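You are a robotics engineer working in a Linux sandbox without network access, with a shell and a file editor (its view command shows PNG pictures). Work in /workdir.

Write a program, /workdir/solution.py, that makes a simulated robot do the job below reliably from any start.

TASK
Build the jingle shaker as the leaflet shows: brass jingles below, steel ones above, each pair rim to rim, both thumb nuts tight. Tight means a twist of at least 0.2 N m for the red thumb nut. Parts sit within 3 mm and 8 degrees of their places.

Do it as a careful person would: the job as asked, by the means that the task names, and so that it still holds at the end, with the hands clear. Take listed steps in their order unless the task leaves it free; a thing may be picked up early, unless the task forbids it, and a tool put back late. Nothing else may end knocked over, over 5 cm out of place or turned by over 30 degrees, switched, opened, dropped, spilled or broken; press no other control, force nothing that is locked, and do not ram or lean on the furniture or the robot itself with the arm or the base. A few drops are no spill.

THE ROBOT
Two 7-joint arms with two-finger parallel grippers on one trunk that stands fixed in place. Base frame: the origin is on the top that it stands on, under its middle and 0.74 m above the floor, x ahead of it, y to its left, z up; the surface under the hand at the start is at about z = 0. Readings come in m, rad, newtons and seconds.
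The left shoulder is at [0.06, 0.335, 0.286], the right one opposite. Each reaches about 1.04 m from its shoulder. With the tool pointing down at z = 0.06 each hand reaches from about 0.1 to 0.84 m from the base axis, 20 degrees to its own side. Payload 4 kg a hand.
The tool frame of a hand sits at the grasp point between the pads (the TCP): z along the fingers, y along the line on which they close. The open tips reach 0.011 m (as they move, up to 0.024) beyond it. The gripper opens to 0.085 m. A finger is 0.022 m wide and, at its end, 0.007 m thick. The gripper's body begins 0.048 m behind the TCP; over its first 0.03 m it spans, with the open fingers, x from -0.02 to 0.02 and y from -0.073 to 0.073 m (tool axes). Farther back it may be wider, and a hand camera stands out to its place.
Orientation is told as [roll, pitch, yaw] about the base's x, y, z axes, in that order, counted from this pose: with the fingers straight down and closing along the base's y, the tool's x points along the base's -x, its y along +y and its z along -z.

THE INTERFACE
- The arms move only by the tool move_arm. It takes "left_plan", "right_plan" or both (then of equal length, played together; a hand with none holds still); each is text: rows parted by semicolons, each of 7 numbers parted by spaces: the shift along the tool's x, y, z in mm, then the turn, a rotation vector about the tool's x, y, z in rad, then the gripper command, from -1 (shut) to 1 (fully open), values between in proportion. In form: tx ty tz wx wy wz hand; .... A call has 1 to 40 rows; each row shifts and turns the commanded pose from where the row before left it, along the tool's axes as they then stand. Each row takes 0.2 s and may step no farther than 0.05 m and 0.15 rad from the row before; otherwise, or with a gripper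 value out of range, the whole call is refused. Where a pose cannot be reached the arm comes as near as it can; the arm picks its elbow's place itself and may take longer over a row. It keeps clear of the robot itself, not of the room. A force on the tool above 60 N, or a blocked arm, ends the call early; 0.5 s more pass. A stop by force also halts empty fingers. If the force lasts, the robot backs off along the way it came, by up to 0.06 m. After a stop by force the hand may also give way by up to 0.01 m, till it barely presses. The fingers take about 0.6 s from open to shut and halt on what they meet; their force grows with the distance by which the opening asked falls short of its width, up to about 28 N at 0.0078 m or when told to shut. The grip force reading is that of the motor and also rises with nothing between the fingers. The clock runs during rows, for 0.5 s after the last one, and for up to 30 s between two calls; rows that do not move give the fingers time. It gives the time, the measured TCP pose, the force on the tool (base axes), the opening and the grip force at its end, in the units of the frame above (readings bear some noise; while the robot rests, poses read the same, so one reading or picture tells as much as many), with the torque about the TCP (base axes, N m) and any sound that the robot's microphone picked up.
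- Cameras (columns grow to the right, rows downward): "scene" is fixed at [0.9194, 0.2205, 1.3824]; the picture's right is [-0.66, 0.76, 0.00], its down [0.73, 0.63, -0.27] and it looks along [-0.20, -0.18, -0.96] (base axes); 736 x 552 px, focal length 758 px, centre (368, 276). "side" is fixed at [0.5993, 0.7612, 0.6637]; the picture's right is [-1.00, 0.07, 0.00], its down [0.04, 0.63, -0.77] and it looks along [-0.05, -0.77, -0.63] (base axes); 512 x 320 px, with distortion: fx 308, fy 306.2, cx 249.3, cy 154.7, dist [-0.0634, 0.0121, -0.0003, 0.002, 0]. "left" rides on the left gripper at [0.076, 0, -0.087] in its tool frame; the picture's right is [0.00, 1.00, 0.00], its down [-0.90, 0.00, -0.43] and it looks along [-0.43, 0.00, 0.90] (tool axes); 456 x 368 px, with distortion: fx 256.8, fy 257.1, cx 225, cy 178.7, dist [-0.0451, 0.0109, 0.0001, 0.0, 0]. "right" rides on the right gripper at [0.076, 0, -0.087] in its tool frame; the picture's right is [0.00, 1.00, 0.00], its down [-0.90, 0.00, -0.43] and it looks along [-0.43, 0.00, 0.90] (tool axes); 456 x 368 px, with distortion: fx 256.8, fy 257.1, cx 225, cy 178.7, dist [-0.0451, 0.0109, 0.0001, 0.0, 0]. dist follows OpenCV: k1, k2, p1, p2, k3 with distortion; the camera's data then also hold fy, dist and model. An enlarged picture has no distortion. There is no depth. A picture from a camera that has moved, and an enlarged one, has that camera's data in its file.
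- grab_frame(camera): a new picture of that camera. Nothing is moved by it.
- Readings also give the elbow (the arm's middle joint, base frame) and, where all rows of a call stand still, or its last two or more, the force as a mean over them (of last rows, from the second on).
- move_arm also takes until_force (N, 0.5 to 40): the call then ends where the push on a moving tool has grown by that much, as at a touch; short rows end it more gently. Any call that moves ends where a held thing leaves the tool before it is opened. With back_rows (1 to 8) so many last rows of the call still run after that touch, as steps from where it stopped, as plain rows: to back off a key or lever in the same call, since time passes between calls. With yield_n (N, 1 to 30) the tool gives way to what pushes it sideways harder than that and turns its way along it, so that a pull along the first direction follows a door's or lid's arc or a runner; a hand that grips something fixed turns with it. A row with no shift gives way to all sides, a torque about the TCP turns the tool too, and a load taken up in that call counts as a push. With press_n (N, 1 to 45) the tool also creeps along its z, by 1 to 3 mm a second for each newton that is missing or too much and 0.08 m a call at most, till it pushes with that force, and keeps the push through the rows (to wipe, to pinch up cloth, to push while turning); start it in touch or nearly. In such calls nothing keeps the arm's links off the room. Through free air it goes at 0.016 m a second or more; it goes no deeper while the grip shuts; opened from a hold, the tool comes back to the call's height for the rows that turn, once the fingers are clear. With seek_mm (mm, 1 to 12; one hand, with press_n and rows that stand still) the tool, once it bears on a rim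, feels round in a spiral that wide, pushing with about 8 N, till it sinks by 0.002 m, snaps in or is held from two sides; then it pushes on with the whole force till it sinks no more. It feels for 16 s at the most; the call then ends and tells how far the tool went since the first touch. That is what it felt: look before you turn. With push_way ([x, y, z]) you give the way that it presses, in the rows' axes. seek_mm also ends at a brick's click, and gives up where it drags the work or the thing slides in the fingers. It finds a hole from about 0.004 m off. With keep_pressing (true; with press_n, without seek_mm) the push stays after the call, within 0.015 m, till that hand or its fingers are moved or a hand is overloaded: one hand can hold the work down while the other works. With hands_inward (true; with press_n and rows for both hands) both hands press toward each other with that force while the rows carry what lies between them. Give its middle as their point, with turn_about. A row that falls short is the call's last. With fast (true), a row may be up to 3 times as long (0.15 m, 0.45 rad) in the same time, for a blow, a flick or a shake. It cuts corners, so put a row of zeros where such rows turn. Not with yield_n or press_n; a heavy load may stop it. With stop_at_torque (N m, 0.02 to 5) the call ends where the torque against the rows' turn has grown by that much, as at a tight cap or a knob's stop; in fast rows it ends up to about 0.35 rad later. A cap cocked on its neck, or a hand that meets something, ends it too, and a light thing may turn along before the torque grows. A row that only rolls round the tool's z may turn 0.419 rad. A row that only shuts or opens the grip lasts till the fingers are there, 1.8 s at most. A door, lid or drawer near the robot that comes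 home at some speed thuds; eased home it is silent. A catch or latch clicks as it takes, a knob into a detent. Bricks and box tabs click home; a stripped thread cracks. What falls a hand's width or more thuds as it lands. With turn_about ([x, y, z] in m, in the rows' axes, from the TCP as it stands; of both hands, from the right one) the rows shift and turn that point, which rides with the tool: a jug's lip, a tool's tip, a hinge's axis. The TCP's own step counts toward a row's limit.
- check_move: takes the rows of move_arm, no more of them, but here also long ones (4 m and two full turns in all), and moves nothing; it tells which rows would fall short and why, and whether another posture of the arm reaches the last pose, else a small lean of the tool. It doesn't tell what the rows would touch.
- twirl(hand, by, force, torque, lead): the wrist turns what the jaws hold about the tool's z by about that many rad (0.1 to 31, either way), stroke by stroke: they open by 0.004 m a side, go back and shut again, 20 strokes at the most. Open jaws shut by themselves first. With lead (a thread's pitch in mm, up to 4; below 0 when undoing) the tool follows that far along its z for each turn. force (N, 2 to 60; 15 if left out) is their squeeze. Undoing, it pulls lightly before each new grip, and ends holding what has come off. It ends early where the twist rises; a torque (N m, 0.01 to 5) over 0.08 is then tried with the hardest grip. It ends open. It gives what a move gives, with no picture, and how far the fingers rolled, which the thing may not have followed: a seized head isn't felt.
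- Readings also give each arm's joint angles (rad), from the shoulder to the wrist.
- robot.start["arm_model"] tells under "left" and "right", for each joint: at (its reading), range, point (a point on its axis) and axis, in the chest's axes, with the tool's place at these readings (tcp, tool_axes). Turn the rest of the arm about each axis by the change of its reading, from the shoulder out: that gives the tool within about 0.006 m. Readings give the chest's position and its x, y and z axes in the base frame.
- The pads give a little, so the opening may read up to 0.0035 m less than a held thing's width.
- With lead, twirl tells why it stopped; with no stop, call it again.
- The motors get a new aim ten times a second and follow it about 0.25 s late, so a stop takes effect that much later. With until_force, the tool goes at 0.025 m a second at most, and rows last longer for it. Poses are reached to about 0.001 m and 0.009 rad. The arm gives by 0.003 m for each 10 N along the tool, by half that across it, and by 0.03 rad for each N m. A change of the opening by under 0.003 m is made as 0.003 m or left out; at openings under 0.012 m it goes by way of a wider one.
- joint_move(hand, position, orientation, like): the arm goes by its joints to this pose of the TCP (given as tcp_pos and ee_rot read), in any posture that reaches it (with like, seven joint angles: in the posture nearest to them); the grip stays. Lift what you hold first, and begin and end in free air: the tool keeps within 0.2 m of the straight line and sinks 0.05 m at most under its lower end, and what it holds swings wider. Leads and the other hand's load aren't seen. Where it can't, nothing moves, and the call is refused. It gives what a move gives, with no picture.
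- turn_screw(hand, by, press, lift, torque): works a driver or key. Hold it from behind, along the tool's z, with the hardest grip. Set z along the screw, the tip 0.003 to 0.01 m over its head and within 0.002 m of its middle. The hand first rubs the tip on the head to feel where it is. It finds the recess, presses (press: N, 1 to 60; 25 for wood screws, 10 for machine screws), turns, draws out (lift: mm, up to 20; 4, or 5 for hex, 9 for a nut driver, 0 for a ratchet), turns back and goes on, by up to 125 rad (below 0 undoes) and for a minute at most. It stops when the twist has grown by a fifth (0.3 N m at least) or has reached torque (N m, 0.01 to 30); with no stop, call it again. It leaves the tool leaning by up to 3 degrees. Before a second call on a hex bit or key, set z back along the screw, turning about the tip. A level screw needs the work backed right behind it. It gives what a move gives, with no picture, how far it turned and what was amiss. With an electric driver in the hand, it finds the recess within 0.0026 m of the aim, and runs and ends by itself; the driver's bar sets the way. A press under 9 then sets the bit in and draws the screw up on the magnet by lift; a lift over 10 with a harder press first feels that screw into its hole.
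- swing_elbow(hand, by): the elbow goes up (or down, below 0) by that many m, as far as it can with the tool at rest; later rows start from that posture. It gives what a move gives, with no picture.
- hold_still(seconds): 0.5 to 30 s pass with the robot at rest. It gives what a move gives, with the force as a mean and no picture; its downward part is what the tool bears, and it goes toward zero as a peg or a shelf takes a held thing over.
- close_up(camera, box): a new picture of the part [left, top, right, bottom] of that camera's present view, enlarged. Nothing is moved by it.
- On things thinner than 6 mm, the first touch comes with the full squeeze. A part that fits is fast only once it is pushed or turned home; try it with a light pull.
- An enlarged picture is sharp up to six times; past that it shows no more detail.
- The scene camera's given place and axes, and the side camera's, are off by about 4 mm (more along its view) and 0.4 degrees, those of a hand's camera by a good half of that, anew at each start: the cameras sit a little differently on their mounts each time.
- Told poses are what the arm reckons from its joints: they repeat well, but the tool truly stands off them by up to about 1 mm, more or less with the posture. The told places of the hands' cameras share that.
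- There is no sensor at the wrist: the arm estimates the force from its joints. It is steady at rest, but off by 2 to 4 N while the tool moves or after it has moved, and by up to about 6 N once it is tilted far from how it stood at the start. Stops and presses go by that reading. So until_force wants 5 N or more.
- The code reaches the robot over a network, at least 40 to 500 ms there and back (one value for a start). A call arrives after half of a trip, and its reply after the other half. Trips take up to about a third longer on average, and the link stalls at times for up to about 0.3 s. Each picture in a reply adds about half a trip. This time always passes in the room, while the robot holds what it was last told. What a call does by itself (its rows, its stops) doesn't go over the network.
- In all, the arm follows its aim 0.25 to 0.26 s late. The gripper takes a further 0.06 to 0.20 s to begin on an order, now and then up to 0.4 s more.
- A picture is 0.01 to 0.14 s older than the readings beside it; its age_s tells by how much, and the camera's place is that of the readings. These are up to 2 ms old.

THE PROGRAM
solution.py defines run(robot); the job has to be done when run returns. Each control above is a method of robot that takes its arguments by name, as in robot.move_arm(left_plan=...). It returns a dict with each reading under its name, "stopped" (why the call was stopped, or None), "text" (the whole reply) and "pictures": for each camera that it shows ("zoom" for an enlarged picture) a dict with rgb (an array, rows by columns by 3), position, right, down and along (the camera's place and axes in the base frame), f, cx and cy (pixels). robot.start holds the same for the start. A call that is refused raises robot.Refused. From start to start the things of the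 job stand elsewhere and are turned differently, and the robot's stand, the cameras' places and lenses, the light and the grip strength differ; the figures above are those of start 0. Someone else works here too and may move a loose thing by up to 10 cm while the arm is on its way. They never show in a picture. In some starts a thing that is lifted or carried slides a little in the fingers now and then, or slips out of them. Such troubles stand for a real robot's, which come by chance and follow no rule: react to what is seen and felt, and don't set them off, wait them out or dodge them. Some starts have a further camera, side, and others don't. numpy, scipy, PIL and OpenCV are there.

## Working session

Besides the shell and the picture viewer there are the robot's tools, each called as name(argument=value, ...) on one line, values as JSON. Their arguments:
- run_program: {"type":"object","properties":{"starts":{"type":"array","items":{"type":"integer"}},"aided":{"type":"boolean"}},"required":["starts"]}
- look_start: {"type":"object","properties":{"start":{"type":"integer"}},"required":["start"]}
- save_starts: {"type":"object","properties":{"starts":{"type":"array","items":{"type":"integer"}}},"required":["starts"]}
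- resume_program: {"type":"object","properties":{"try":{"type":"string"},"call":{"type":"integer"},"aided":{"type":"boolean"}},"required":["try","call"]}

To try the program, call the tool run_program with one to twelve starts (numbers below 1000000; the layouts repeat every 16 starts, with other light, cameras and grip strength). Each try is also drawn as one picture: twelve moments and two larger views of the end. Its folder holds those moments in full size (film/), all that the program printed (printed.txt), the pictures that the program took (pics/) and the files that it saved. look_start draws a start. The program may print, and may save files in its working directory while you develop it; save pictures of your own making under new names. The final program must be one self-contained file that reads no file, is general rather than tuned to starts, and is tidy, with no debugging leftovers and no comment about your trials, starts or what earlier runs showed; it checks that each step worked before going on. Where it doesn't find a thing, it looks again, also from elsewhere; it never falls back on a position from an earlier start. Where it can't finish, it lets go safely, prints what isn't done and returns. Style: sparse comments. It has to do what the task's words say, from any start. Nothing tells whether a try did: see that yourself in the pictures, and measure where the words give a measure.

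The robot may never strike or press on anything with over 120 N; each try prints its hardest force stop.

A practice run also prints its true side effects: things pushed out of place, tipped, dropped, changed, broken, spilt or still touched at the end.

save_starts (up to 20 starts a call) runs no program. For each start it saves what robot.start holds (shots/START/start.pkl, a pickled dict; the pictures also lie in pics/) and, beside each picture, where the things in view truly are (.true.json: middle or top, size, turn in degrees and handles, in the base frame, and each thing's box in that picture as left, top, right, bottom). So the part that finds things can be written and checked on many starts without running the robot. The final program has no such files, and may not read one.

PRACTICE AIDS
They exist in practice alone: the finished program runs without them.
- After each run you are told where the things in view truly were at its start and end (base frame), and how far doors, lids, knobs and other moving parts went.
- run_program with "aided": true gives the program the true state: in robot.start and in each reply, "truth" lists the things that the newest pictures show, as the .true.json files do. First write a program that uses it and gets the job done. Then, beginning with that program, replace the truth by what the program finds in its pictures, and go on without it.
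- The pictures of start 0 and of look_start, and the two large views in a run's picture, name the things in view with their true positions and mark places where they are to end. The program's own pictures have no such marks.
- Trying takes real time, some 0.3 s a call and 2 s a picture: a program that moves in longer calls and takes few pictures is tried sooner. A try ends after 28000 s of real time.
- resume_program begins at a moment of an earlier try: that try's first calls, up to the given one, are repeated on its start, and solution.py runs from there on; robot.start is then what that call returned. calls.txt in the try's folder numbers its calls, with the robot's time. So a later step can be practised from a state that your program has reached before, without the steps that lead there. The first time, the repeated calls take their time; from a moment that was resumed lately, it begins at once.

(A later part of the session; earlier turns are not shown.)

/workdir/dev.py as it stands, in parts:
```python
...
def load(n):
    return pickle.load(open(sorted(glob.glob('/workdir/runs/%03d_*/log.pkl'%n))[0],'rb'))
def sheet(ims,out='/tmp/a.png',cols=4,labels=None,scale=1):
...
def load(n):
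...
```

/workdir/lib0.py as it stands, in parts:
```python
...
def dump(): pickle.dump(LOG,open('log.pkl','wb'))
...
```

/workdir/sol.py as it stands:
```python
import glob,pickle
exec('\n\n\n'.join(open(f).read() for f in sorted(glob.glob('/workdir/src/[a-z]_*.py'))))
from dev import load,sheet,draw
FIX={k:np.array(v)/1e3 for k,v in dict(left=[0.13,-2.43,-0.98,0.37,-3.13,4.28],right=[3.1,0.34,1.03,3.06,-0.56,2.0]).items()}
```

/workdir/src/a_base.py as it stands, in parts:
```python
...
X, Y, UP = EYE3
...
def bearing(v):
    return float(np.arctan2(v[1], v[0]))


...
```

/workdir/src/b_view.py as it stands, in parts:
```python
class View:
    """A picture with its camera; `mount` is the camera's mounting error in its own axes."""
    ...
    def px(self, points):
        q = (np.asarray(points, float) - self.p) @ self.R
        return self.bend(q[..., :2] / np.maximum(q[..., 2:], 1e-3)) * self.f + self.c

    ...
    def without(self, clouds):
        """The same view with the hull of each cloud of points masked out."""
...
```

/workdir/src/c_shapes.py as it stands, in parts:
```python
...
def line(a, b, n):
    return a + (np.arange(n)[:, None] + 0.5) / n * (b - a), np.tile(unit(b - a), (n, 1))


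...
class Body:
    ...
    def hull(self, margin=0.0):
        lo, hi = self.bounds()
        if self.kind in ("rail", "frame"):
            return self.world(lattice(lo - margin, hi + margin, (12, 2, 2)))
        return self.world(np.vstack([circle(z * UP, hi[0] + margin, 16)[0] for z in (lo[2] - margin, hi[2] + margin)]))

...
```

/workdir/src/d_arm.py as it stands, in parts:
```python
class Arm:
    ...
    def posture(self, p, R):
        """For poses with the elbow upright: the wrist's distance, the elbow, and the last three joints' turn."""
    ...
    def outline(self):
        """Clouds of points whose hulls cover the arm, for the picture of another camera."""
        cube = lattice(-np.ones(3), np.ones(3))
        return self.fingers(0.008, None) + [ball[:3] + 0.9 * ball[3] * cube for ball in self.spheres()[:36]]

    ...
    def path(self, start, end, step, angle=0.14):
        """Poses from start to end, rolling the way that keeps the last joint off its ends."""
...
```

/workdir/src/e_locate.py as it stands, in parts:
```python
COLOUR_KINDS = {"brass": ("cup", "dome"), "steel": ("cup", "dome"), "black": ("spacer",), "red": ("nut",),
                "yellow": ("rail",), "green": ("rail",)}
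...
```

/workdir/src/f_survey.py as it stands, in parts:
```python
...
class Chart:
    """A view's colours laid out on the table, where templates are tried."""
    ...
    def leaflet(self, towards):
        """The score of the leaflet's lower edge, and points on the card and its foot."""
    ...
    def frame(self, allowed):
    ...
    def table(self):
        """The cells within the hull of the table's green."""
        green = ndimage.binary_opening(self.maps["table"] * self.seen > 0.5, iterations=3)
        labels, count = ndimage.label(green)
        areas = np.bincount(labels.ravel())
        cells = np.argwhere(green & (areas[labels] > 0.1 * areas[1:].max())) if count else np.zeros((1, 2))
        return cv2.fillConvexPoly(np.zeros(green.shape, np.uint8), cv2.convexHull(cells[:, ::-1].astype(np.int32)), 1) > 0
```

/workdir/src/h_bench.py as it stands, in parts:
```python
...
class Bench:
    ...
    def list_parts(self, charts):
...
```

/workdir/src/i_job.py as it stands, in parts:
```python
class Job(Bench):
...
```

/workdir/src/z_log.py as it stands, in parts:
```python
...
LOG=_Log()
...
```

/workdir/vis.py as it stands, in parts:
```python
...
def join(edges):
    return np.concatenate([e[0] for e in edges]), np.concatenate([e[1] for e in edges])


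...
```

```bash
cd /workdir; python - <<'E'
import pickle,numpy as np
np.set_printoptions(suppress=True,precision=4,linewidth=200)
s=pickle.load(open('shots/0/start.pkl','rb'))
print(s.keys())
m=s['arm_model']
print(type(m)); 
for k,v in m.items():
    print(k, v if not isinstance(v,dict) else '')
    if isinstance(v,dict):
        for kk,vv in v.items(): print('  ',kk,vv)
E
ls shots shots/0 shots/0/pics; cat shots/0/pics/*scene*.true.json | head -60
```

```text
dict_keys(['stopped', 'text', 't', 'left_tcp_pos', 'left_ee_rot', 'left_contact_force', 'left_wrist_torque', 'left_width', 'left_grip_force', 'left_joint angles', 'left_elbow', 'right_tcp_pos', 'right_ee_rot', 'right_contact_force', 'right_wrist_torque', 'right_width', 'right_grip_force', 'right_joint angles', 'right_elbow', 'chest position', 'chest axes', 'pictures', 'arm_model'])
<class 'dict'>
left 
   at [0.00628, 0.36512, -0.6367, 1.57516, 0.2234, 1.27531, 2.46406]
   range [[-3.05433, 3.05433], [-2.19911, 2.19911], [-3.05433, 3.05433], [0.03491, 2.53073], [-3.05433, 3.05433], [-2.04204, 2.04204], [-3.05433, 3.05433]]
   point [[0.06, 0.33, -0.1283], [0.06, 0.3354, 0.0], [0.1352, 0.3413, 0.1965], [0.2067, 0.3357, 0.3944], [0.3586, 0.2057, 0.3351], [0.4375, 0.1421, 0.3042], [0.4373, 0.1419, 0.1368]]
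   axis [[0.0, 0.0, -1.0], [0.0062, 1.0, 0.0], [0.357, -0.0022, 0.9341], [0.5603, 0.8006, -0.2123], [0.7458, -0.5992, -0.2912], [0.6262, 0.7796, -0.0004], [-0.0003, -0.0002, -1.0]]
   slides [False, False, False, False, False, False, False]
   tcp [0.4373, 0.1419, -0.0053]
   tool_axes [[-1.0, -0.0008, 0.0003], [-0.0008, 1.0, -0.0002], [-0.0003, -0.0002, -1.0]]
right 
   at [-0.02531, 0.33929, -0.66986, 1.50081, 0.21066, 1.37532, 2.48517]
   range [[-3.05433, 3.05433], [-2.19911, 2.19911], [-3.05433, 3.05433], [0.03491, 2.53073], [-3.05433, 3.05433], [-2.04204, 2.04204], [-3.05433, 3.05433]]
   point [[0.06, -0.33, -0.1283], [0.0599, -0.3354, 0.0], [0.1297, -0.3435, 0.1984], [0.1961, -0.3402, 0.3981], [0.3542, -0.21, 0.3589], [0.4363, -0.1463, 0.3383], [0.436, -0.146, 0.1709]]
   axis [[0.0, 0.0, 1.0], [0.0252, 0.9997, 0.0], [-0.3327, 0.0084, -0.943], [-0.5656, 0.7984, 0.2066], [-0.776, -0.6, 0.1944], [-0.6114, 0.7913, 0.0015], [0.0011, -0.0011, 1.0]]
   slides [False, False, False, False, False, False, False]
   tcp [0.4359, -0.1459, 0.0288]
   tool_axes [[-1.0, -0.0015, 0.0011], [-0.0015, 1.0, 0.0011], [-0.0011, 0.0011, -1.0]]
shots:
0
1
10
1002
11
12
13
14
15
16
18
2
26
28
3
4
42
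5
50010
6
7
8
9

shots/0:
pics
start.pkl

shots/0/pics:
000_left.json
000_left.png
000_left.true.json
000_right.json
000_right.png
000_right.true.json
000_scene.json
000_scene.png
000_scene.true.json
000_side.json
000_side.png
000_side.true.json
{"time_s": 0.0, "things": [{"name": "shaker frame", "centre": [0.533, -0.049, 0.051], "size": [0.34, 0.046, 0.101], "yaw": -34.0, "tilt": 0, "foot_top_z": [0.0, 0.101], "box": [305, 195, 481, 264]}, {"name": "brass jingle", "centre": [0.696, -0.418, 0.025], "size": [0.044, 0.044, 0.006], "yaw": -178.0, "tilt": 0, "foot_top_z": [0.022, 0.028], "box": [181, 163, 204, 185]}, {"name": "brass jingle", "centre": [0.693, -0.342, 0.025], "size": [0.044, 0.044, 0.006], "yaw": -178.0, "tilt": 0, "foot_top_z": [0.022, 0.028], "box": [211, 186, 234, 208]}, {"name": "brass jingle", "centre": [0.69, -0.266, 0.025], "size": [0.044, 0.044, 0.006], "yaw": -178.0, "tilt": 0, "foot_top_z": [0.022, 0.028], "box": [241, 209, 264, 231]}, {"name": "brass jingle", "centre": [0.62, -0.421, 0.021], "size": [0.044, 0.044, 0.006], "yaw": -178.0, "tilt": 180, "foot_top_z": [0.019, 0.024], "box": [208, 137, 231, 158]}, {"name": "brass jingle", "centre": [0.617, -0.345, 0.021], "size": [0.044, 0.044, 0.006], "yaw": -178.0, "tilt": 180, "foot_top_z": [0.019, 0.024], "box": [238, 159, 260, 180]}, {"name": "brass jingle", "centre": [0.614, -0.269, 0.021], "size": [0.044, 0.044, 0.006], "yaw": -178.0, "tilt": 180, "foot_top_z": [0.019, 0.024], "box": [267, 182, 290, 203]}, {"name": "shaker spacer", "centre": [0.548, 0.11, 0.013], "size": [0.02, 0.02, 0.026], "yaw": 4.0, "tilt": 0, "foot_top_z": [0.0, 0.026], "box": [447, 285, 459, 299]}, {"name": "shaker spacer", "centre": [0.622, 0.264, 0.022], "size": [0.02, 0.02, 0.026], "yaw": -173.0, "tilt": 0, "foot_top_z":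 [0.009, 0.035], "box": [487, 369, 500, 382]}, {"name": "yellow shaker rail", "centre": [0.506, 0.308, 0.026], "size": [0.25, 0.032, 0.01], "yaw": -173.0, "tilt": 0, "foot_top_z": [0.021, 0.031], "box": [509, 282, 595, 405]}, {"name": "steel jingle", "centre": [0.544, -0.424, 0.025], "size": [0.044, 0.044, 0.006], "yaw": -178.0, "tilt": 0, "foot_top_z": [0.022, 0.028], "box": [233, 108, 256, 128]}, {"name": "steel jingle", "centre": [0.541, -0.348, 0.025], "size": [0.044, 0.044, 0.006], "yaw": -178.0, "tilt": 0, "foot_top_z": [0.022, 0.028], "box": [263, 130, 285, 150]}, {"name": "steel jingle", "centre": [0.538, -0.272, 0.025], "size": [0.044, 0.044, 0.006], "yaw": -178.0, "tilt": 0, "foot_top_z": [0.022, 0.028], "box": [292, 152, 315, 173]}, {"name": "steel jingle", "centre": [0.468, -0.427, 0.021], "size": [0.044, 0.044, 0.006], "yaw": -178.0, "tilt": 180, "foot_top_z": [0.019, 0.024], "box": [259, 83, 281, 103]}, {"name": "steel jingle", "centre": [0.465, -0.351, 0.021], "size": [0.044, 0.044, 0.006], "yaw": -178.0, "tilt": 180, "foot_top_z": [0.019, 0.024], "box": [288, 104, 310, 125]}, {"name": "steel jingle", "centre": [0.462, -0.275, 0.021], "size": [0.044, 0.044, 0.006], "yaw": -178.0, "tilt": 180, "foot_top_z": [0.019, 0.024], "box": [317, 126, 340, 146]}]}
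```

```bash
cd /workdir; stat -c '%y %n' solution.py runs/013_start0/* | head -20; ls -la --time-style=full-iso runs/013_start0/pics | sed -n '4p;$p'; du -sh runs; df -h /workdir | tail -1; cat /tmp/s.py | head -50
```

```text
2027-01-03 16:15:52.372987534 +0000 solution.py
1970-01-01 00:00:00.000000000 +0000 runs/013_start0/calls.txt
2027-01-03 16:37:05.612782910 +0000 runs/013_start0/film
1970-01-01 00:00:00.000000000 +0000 runs/013_start0/film.png
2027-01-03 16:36:29.648781595 +0000 runs/013_start0/log.pkl
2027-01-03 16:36:29.572366581 +0000 runs/013_start0/pics
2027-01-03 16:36:33.159856857 +0000 runs/013_start0/printed.txt
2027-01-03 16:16:25.433198623 +0000 runs/013_start0/solution.py
-rw-r--r-- 1 agent agent    266 1970-01-01 00:00:00.000000000 +0000 000_left.json
-rw-r--r-- 1 agent agent 156950 1970-01-01 00:00:00.000000000 +0000 582_zoom.png
243M	runs
/dev/vda        252G  1.8G   80G   3% /
import sys,time,json; sys.path.insert(0,'/workdir')
from sol import *
class R: pass
def arm_clouds(a):
    out=[a.p+lattice(lo-0.008,hi+0.008,(3,3,3))@a.R.T for lo,hi in hand_boxes(a.width)]
    cube=lattice([-0.05]*3,[0.05]*3)
    J=[a.shoulder*FLAT,a.shoulder,a.elbow,a.p-a.WRIST*a.R[:,2]]
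    return out+[np.vstack([p+cube,q+cube]) for p,q in zip(J,J[1:])]
ims=[]
cam=sys.argv[1]
for s in eval(sys.argv[2]):
    r=R(); r.start=pickle.load(open('shots/%d/start.pkl'%s,'rb')); arms=[Arm(r,n) for n in ('left','right')]
    t=time.time()
    v=View(r.start['pictures'][cam]).without([c for a in arms for c in arm_clouds(a)])
    P=Plan(v); T=ndimage.binary_dilation(P.table(),iterations=4)
    F=P.frame(T); t1=time.time()-t
    ls,lp,ly=P.leaflet(F.p)
    card=np.vstack([lp*FLAT+(LEAFLET+k*0.22*Y)@turn(UP*ly).T for k in (-1,1)])
    found=[]
    for c in ('yellow','green'): found+=P.rails(c,T,[card])
    rails=[b.hull(0.003) for b in found]
    handle=F.world(lattice([0.12,-0.018,0],[0.22,0.018,0.018]))
    for c in ('brass','steel','black','red'): found+=P.discs(c,T,[card]+(rails if c=='brass' else [])+([handle] if c=='red' else [])+([b.hull(0.002) for b in found if b.colour in('steel','yellow','green')]+[F.hull()] if c=='black' else []))
    tr=[x for x in json.load(open('shots/%d/pics/000_scene.true.json'%s))['things'] if 'frame' in x['name'] or 'shaker' in x['name']]
    print(s,'frame %.2f'%F.score,np.round((F.world(0.045*X)-tr[0]['centre'])[:2]*1000) if tr else '','leaf %.2f'%ls,lp[:2],round(ly,2),'t %.1f %.1f'%(t1,time.time()-t),' | '.join(c+' '+' '.join('%d'%(100*b.score) for b in found if b.colour==c) for c in COLOUR_KINDS))
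    im=(v.rgb*(1-0.5*v.hidden[...,None])).astype(np.uint8)
    COL=dict(red=(255,0,0),yellow=(255,128,0),green=(0,255,0),black=(0,0,255),steel=(0,255,255),brass=(255,0,255))
    for cl,c in [(b.hull(0.003),COL[b.colour]) for b in found]+[(F.hull(),(255,255,255)),(card,(255,0,0))]:
        cv2.polylines(im,[cv2.convexHull(v.px(cl).astype(np.int32))],True,c,1)
    ims.append(im)
sheet(ims[:9],cols=3,scale=0.9 if cam=='scene' else 1.2)
if ims[9:]: sheet(ims[9:18],'/tmp/b.png',cols=3,scale=0.9 if cam=='scene' else 1.2)
```

```bash
cd /workdir; cat > /tmp/s.py <<'E'
import sys,time,json; sys.path.insert(0,'/workdir')
from sol import *
class R:
    class Refused(Exception): pass
ims=[]; out={}
LOG.say=lambda *a:None
for s in range(16):
    r=R(); r.start=pickle.load(open('shots/%d/start.pkl'%s,'rb'))
    J=Job(r)
    v=View(r.start['pictures']['scene']).without([c for a in J.arms for c in a.outline()])
    ch=Chart(v); J.table|=ndimage.binary_dilation(ch.table(),iterations=4)
    J.bare=ch.maps['table']*ch.seen>0.5
    J.frame=ch.frame(J.table); ls,J.leaflet=ch.leaflet(J.frame.p)
    J.list_parts([ch])
    out[s]=dict(frame=(J.frame.p,J.frame.R),leaflet=J.leaflet,loose=[(b.kind,b.colour,b.p,b.R,b.score) for b in J.loose],rests=J.rests,bare=J.bare,table=J.table)
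    print(s,'frame %.2f'%J.frame.score,J.frame.p[:2],round(np.degrees(bearing(J.frame.R[:,0]))),'leaf %.2f'%ls,' | '.join(c+' '+' '.join('%d'%(100*b.score) for b in J.loose if b.colour==c) for c in COLOUR_KINDS))
    im=(v.rgb*(1-0.4*v.hidden[...,None])).astype(np.uint8)
    COL=dict(red=(255,0,0),yellow=(255,128,0),green=(0,255,0),black=(0,0,255),steel=(0,255,255),brass=(255,0,255))
    for cl,c in [(b.hull(0.003),COL[b.colour]) for b in J.loose if b.score>0.5]+[(J.frame.hull(),(255,255,255)),(J.leaflet,(255,0,0))]:
        cv2.polylines(im,[cv2.convexHull(v.px(cl).astype(np.int32))],True,c,1)
    ims.append(im)
pickle.dump(out,open('/tmp/layouts.pkl','wb'))
sheet(ims,cols=4,scale=0.66,labels=range(16))
E
python /tmp/s.py
```

```text
0 frame 0.98 [ 0.4975 -0.0225] -34 leaf 0.76 brass 75 72 68 66 65 64 | steel 83 82 81 78 77 74 | black 95 87 85 79 76 47 46 38 38 37 | red 78 68 | yellow 99 | green 95
1 frame 0.98 [0.54   0.0175] -161 leaf 0.87 brass 83 82 80 78 75 71 | steel 83 83 78 75 75 75 | black 87 84 82 81 47 46 41 41 40 40 | red 86 85 | yellow 97 | green 97
2 frame 0.99 [ 0.495 -0.095] 92 leaf 0.86 brass 72 70 70 70 68 68 | steel 85 85 83 81 79 74 | black 87 87 84 79 41 38 38 38 36 | red 81 75 | yellow 92 | green 95
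3 frame 0.99 [ 0.51  -0.065] 172 leaf 0.82 brass 77 75 74 72 72 70 | steel 82 49 | black 88 88 85 83 60 59 48 47 47 42 | red 81 | yellow 99 | green 94
4 frame 0.99 [ 0.5075 -0.0925] 3 leaf 0.85 brass 75 72 72 71 71 68 | steel 86 85 84 83 82 78 | black 85 83 76 75 55 46 45 43 43 41 | red 89 81 | yellow 99 | green 97
5 frame 0.91 [ 0.5275 -0.145 ] -176 leaf 0.83 brass 75 73 72 71 70 68 | steel 83 83 82 80 72 65 | black 90 86 86 74 53 46 40 37 36 36 | red 82 82 | yellow 99 | green 97
6 frame 0.99 [ 0.4125 -0.09  ] 33 leaf 0.86 brass 79 78 78 77 77 74 | steel 85 84 84 84 82 77 | black 89 85 71 68 50 50 45 45 44 43 | red 85 83 | yellow 91 | green 86
7 frame 0.99 [ 0.49 -0.01] -70 leaf 0.84 brass 83 81 74 74 69 69 | steel 81 78 76 74 73 71 | black 90 87 84 82 41 35 33 31 | red 82 81 | yellow 99 | green 97
8 frame 0.99 [ 0.4925 -0.0175] -15 leaf 0.83 brass 76 74 72 71 71 70 | steel 82 81 80 77 73 70 | black 90 89 86 78 42 37 36 36 35 34 | red 83 81 | yellow 99 | green 96
9 frame 0.99 [ 0.5   -0.025] -147 leaf 0.85 brass 74 71 71 70 69 69 | steel 85 85 83 80 77 77 | black 91 87 84 76 67 44 40 38 37 36 | red 84 70 | yellow 95 | green 94
10 frame 0.97 [0.48   0.0675] -147 leaf 0.55 brass 85 77 73 73 72 70 | steel 90 88 87 87 87 86 | black 91 73 54 53 53 50 47 43 43 43 | red 87 82 | yellow 93 | green 88
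11 frame 0.99 [ 0.5025 -0.055 ] -8 leaf 0.88 brass 80 76 73 66 65 65 | steel 84 81 75 74 73 72 | black 94 88 81 80 50 | red 86 83 | yellow 99 | green 97
12 frame 0.99 [ 0.5025 -0.165 ] 173 leaf 0.71 brass 75 75 70 70 70 68 | steel 72 72 71 69 68 67 | black 91 90 89 77 55 42 38 38 37 37 | red 83 73 | yellow 99 | green 97
13 frame 0.96 [ 0.5175 -0.0925] -167 leaf 0.82 brass 82 82 81 78 71 70 | steel 81 76 75 74 73 70 | black 92 92 89 82 53 52 43 36 34 33 | red 83 82 | yellow 98 | green 96
14 frame 0.99 [0.495 0.02 ] 10 leaf 0.90 brass 67 66 65 65 65 62 | steel 84 84 83 80 75 73 | black 89 87 87 76 39 39 36 33 33 32 | red 83 80 | yellow 99 | green 99
15 frame 0.98 [ 0.5675 -0.0475] 168 leaf 0.82 brass 74 69 65 64 64 64 | steel 85 84 84 83 82 75 | black 89 80 78 70 54 51 47 40 38 37 | red 80 79 | yellow 88 | green 96
```

View /tmp/a.png

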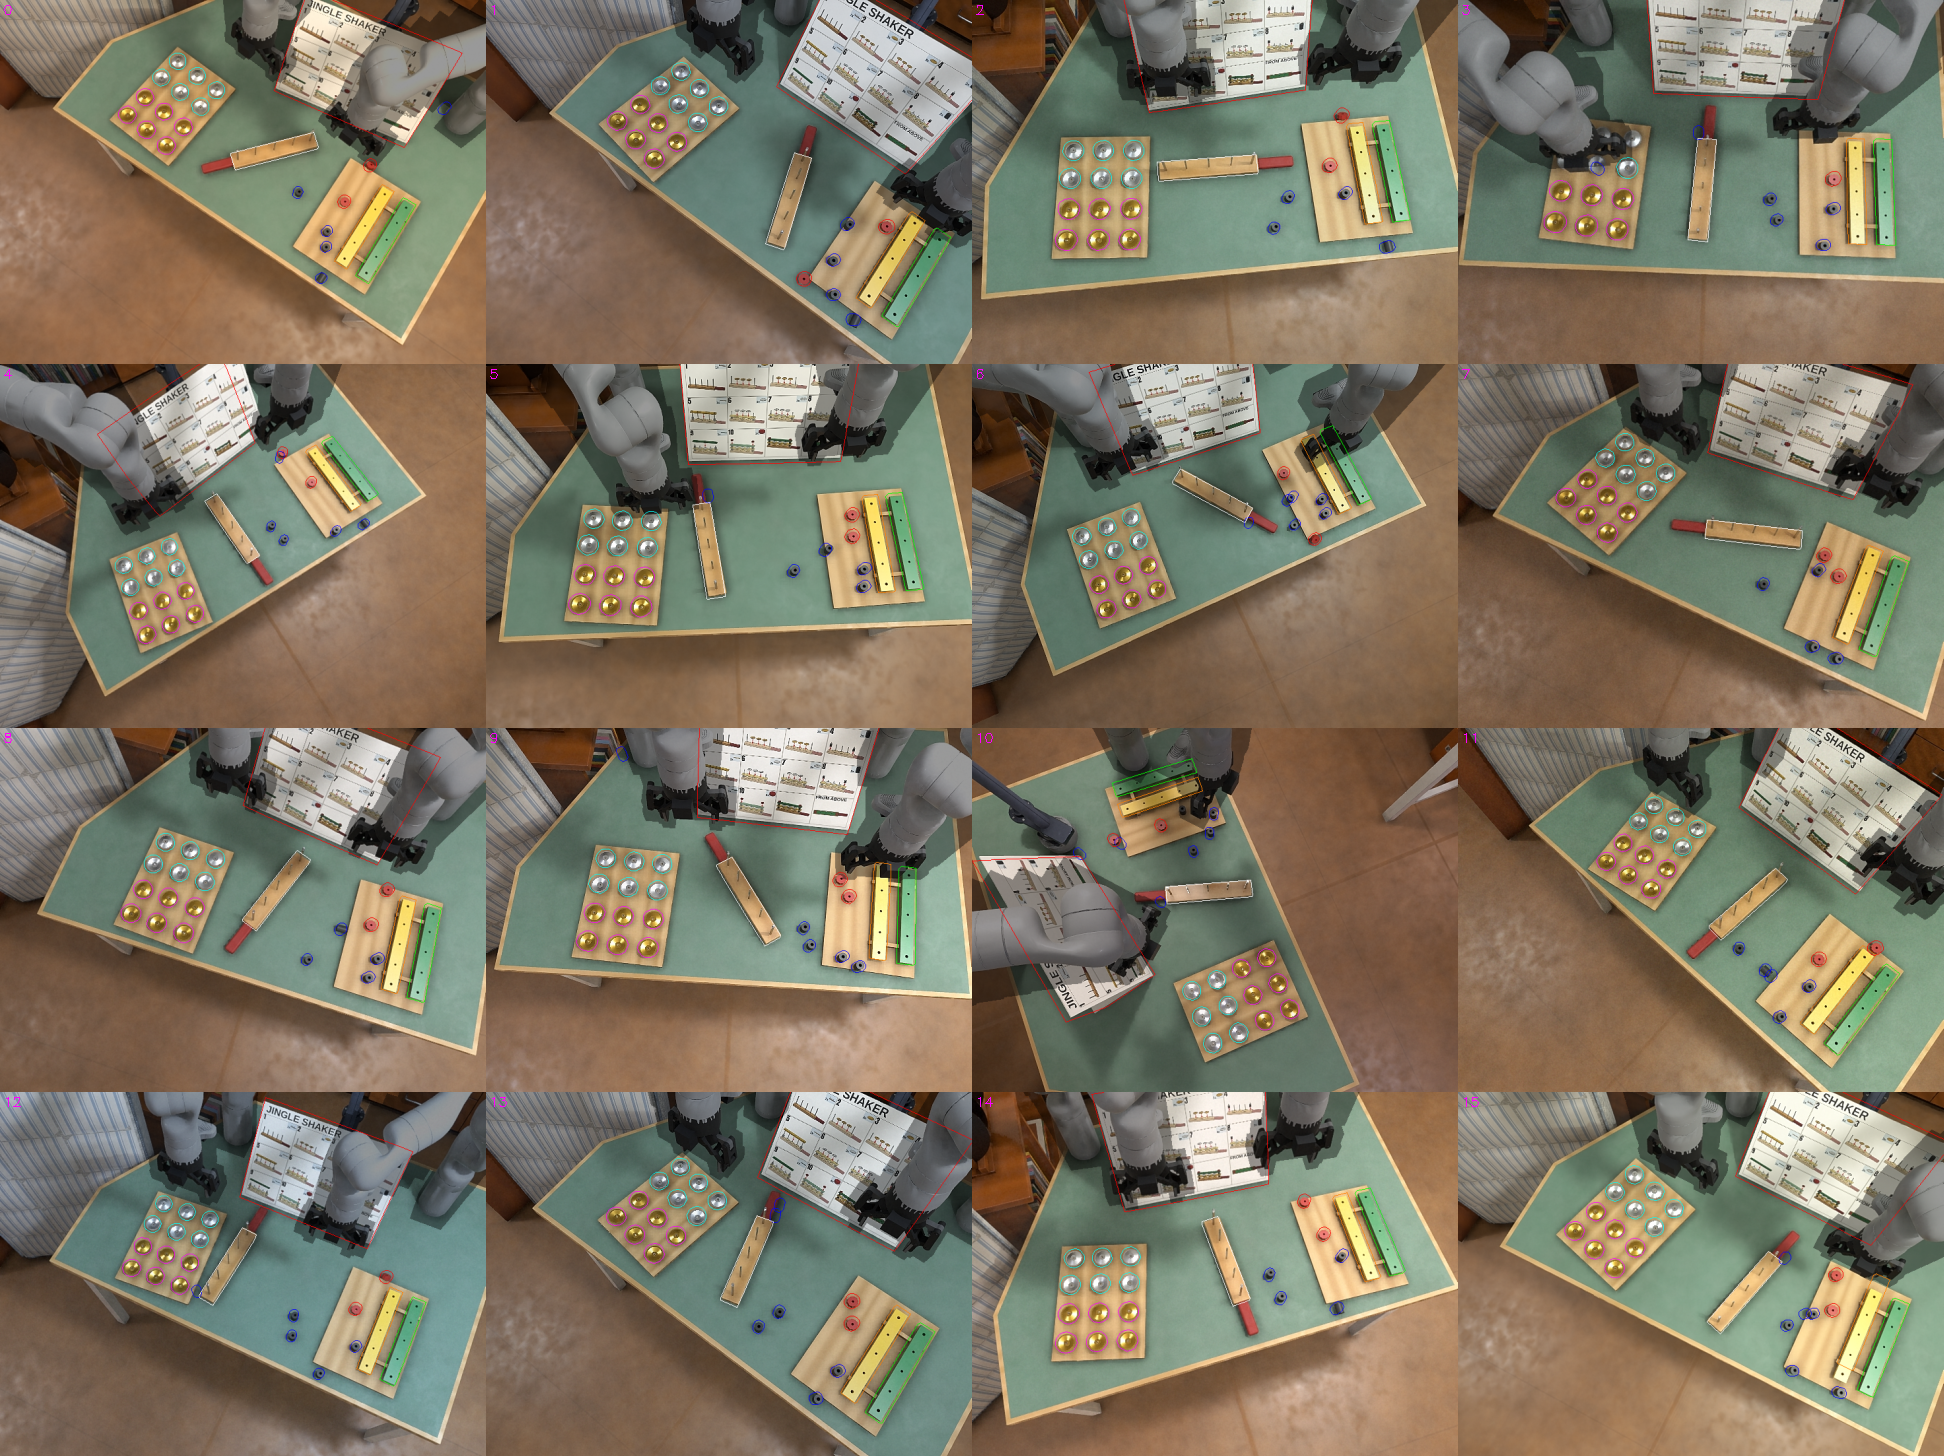

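```bash
cd /workdir; cat > /tmp/t.py <<'E'
import sys; sys.path.insert(0,'/workdir')
from sol import *
class R: pass
L=pickle.load(open('/tmp/layouts.pkl','rb'))
r=R(); r.start=pickle.load(open('shots/0/start.pkl','rb')); a=Arm(r,'right')
log=load(13)
v=[d for d in log if d.get('n')==123 and 'jpg' in d][0]
d,e,tw,b,ro=a.posture(v['tcp'],v['R'])
print(d,e,tw,b,ro)
P=line(a.shoulder,e,40)[0]
card=L[0]['leaflet']; top=card[card[:,2]>0.265]; top=line(top[0],top[-1],100)[0]
D=np.linalg.norm(P[:,None]-top,axis=-1); print(D.min(),top[0],top[-1],np.unravel_index(D.argmin(),D.shape))
for s in range(16):
    c=L[s]['leaflet']; t=c[c[:,2]>0.265]; print(s,t[0],t[-1],c[0],c[31])
E
python /tmp/t.py; sed -n 380,400p runs/013_start0/calls.txt | cut -c1-200
```

```text
0.7101103684211607 [0.2662 0.0271 0.3445] -1.1652747136376684 0.8594929017350775 -1.624256363833936
0.046286859344053334 [ 0.1829 -0.1927  0.27  ] [0.074  0.2086 0.27  ] (np.int64(20), np.int64(11))
0 [ 0.1834 -0.1947  0.27  ] [0.0734 0.2106 0.27  ] [ 0.3475 -0.1502  0.    ] [0.2375 0.2552 0.    ]
1 [ 0.12  -0.205  0.27 ] [0.12  0.215 0.27 ] [ 0.29  -0.205  0.   ] [0.29  0.215 0.   ]
2 [ 0.1664 -0.2638  0.27  ] [0.1161 0.1531 0.27  ] [ 0.3351 -0.2435  0.    ] [0.2849 0.1735 0.    ]
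3 [ 0.0837 -0.1608  0.27  ] [0.1228 0.2574 0.27  ] [ 0.253  -0.1766  0.    ] [0.292  0.2416 0.    ]
4 [ 0.178  -0.3032  0.27  ] [0.1069 0.1107 0.27  ] [ 0.3455 -0.2745  0.    ] [0.2745 0.1395 0.    ]
5 [ 0.1061 -0.1704  0.27  ] [0.1347 0.2486 0.27  ] [ 0.2757 -0.182   0.    ] [0.3043 0.237  0.    ]
6 [ 0.0702 -0.2521  0.27  ] [0.128  0.1639 0.27  ] [ 0.2386 -0.2755  0.    ] [0.2964 0.1405 0.    ]
7 [ 0.1539 -0.2488  0.27  ] [0.1036 0.1681 0.27  ] [ 0.3226 -0.2285  0.    ] [0.2724 0.1885 0.    ]
8 [ 0.1136 -0.1929  0.27  ] [0.1422 0.2261 0.27  ] [ 0.2832 -0.2045  0.    ] [0.3118 0.2145 0.    ]
9 [ 0.0911 -0.1654  0.27  ] [0.1197 0.2536 0.27  ] [ 0.2607 -0.177   0.    ] [0.2893 0.242  0.    ]
10 [ 0.3776 -0.3664  0.27  ] [ 0.0072 -0.1685  0.27  ] [ 0.4577 -0.2165  0.    ] [ 0.0873 -0.0185  0.    ]
11 [ 0.1011 -0.26    0.27  ] [0.1192 0.1596 0.27  ] [ 0.2709 -0.2673  0.    ] [0.2891 0.1523 0.    ]
12 [ 0.1023 -0.2232  0.27  ] [0.1128 0.1967 0.27  ] [ 0.2723 -0.2274  0.    ] [0.2827 0.1924 0.    ]
13 [ 0.1207 -0.2207  0.27  ] [0.0997 0.1987 0.27  ] [ 0.2905 -0.2122  0.    ] [0.2695 0.2072 0.    ]
14 [ 0.1307 -0.2407  0.27  ] [0.1097 0.1787 0.27  ] [ 0.3005 -0.2322  0.    ] [0.2795 0.1872 0.    ]
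15 [ 0.1125 -0.2275  0.27  ] [0.1125 0.1925 0.27  ] [ 0.2825 -0.2275  0.    ] [0.2825 0.1925 0.    ]
380 533.9 s move_arm
381 534.9 s move_arm
382 536.0 s move_arm
383 537.0 s move_arm
384 539.1 s move_arm
385 539.2 s close_up
386 540.6 s move_arm
387 542.1 s move_arm
388 543.8 s move_arm
389 543.9 s close_up
390 547.0 s move_arm
391 548.1 s move_arm
392 548.2 s close_up
393 550.0 s move_arm
394 551.1 s move_arm
395 551.2 s close_up
396 552.4 s move_arm
397 554.5 s move_arm
398 556.2 s move_arm
399 557.6 s move_arm
400 562.1 s move_arm
```

```bash
cd /workdir; cat > /tmp/t.py <<'E'
import sys; sys.path.insert(0,'/workdir')
from sol import *
L=pickle.load(open('/tmp/layouts.pkl','rb'))
ims=[];lab=[]
for s in range(16):
    st=pickle.load(open('shots/%d/start.pkl'%s,'rb')); v=View(st['pictures']['scene'])
    P=[b for b in L[s]['loose'] if b[1]=='black'][:4]+[b for b in L[s]['loose'] if b[1]=='red'][:2]
    while len(P)<6: P.append(P[-1])
    for b in P:
        u=v.px(b[2]-0.01*UP)
        c=cv2.getRectSubPix(v.rgb.astype(np.uint8),(40,40),(float(u[0]),float(u[1])))
        ims.append(c); lab.append('%d %.2f %.2f'%(s,*b[2][:2]))
sheet(ims,cols=12,scale=4,labels=lab)
E
python /tmp/t.py
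```

```text
(no output)
```

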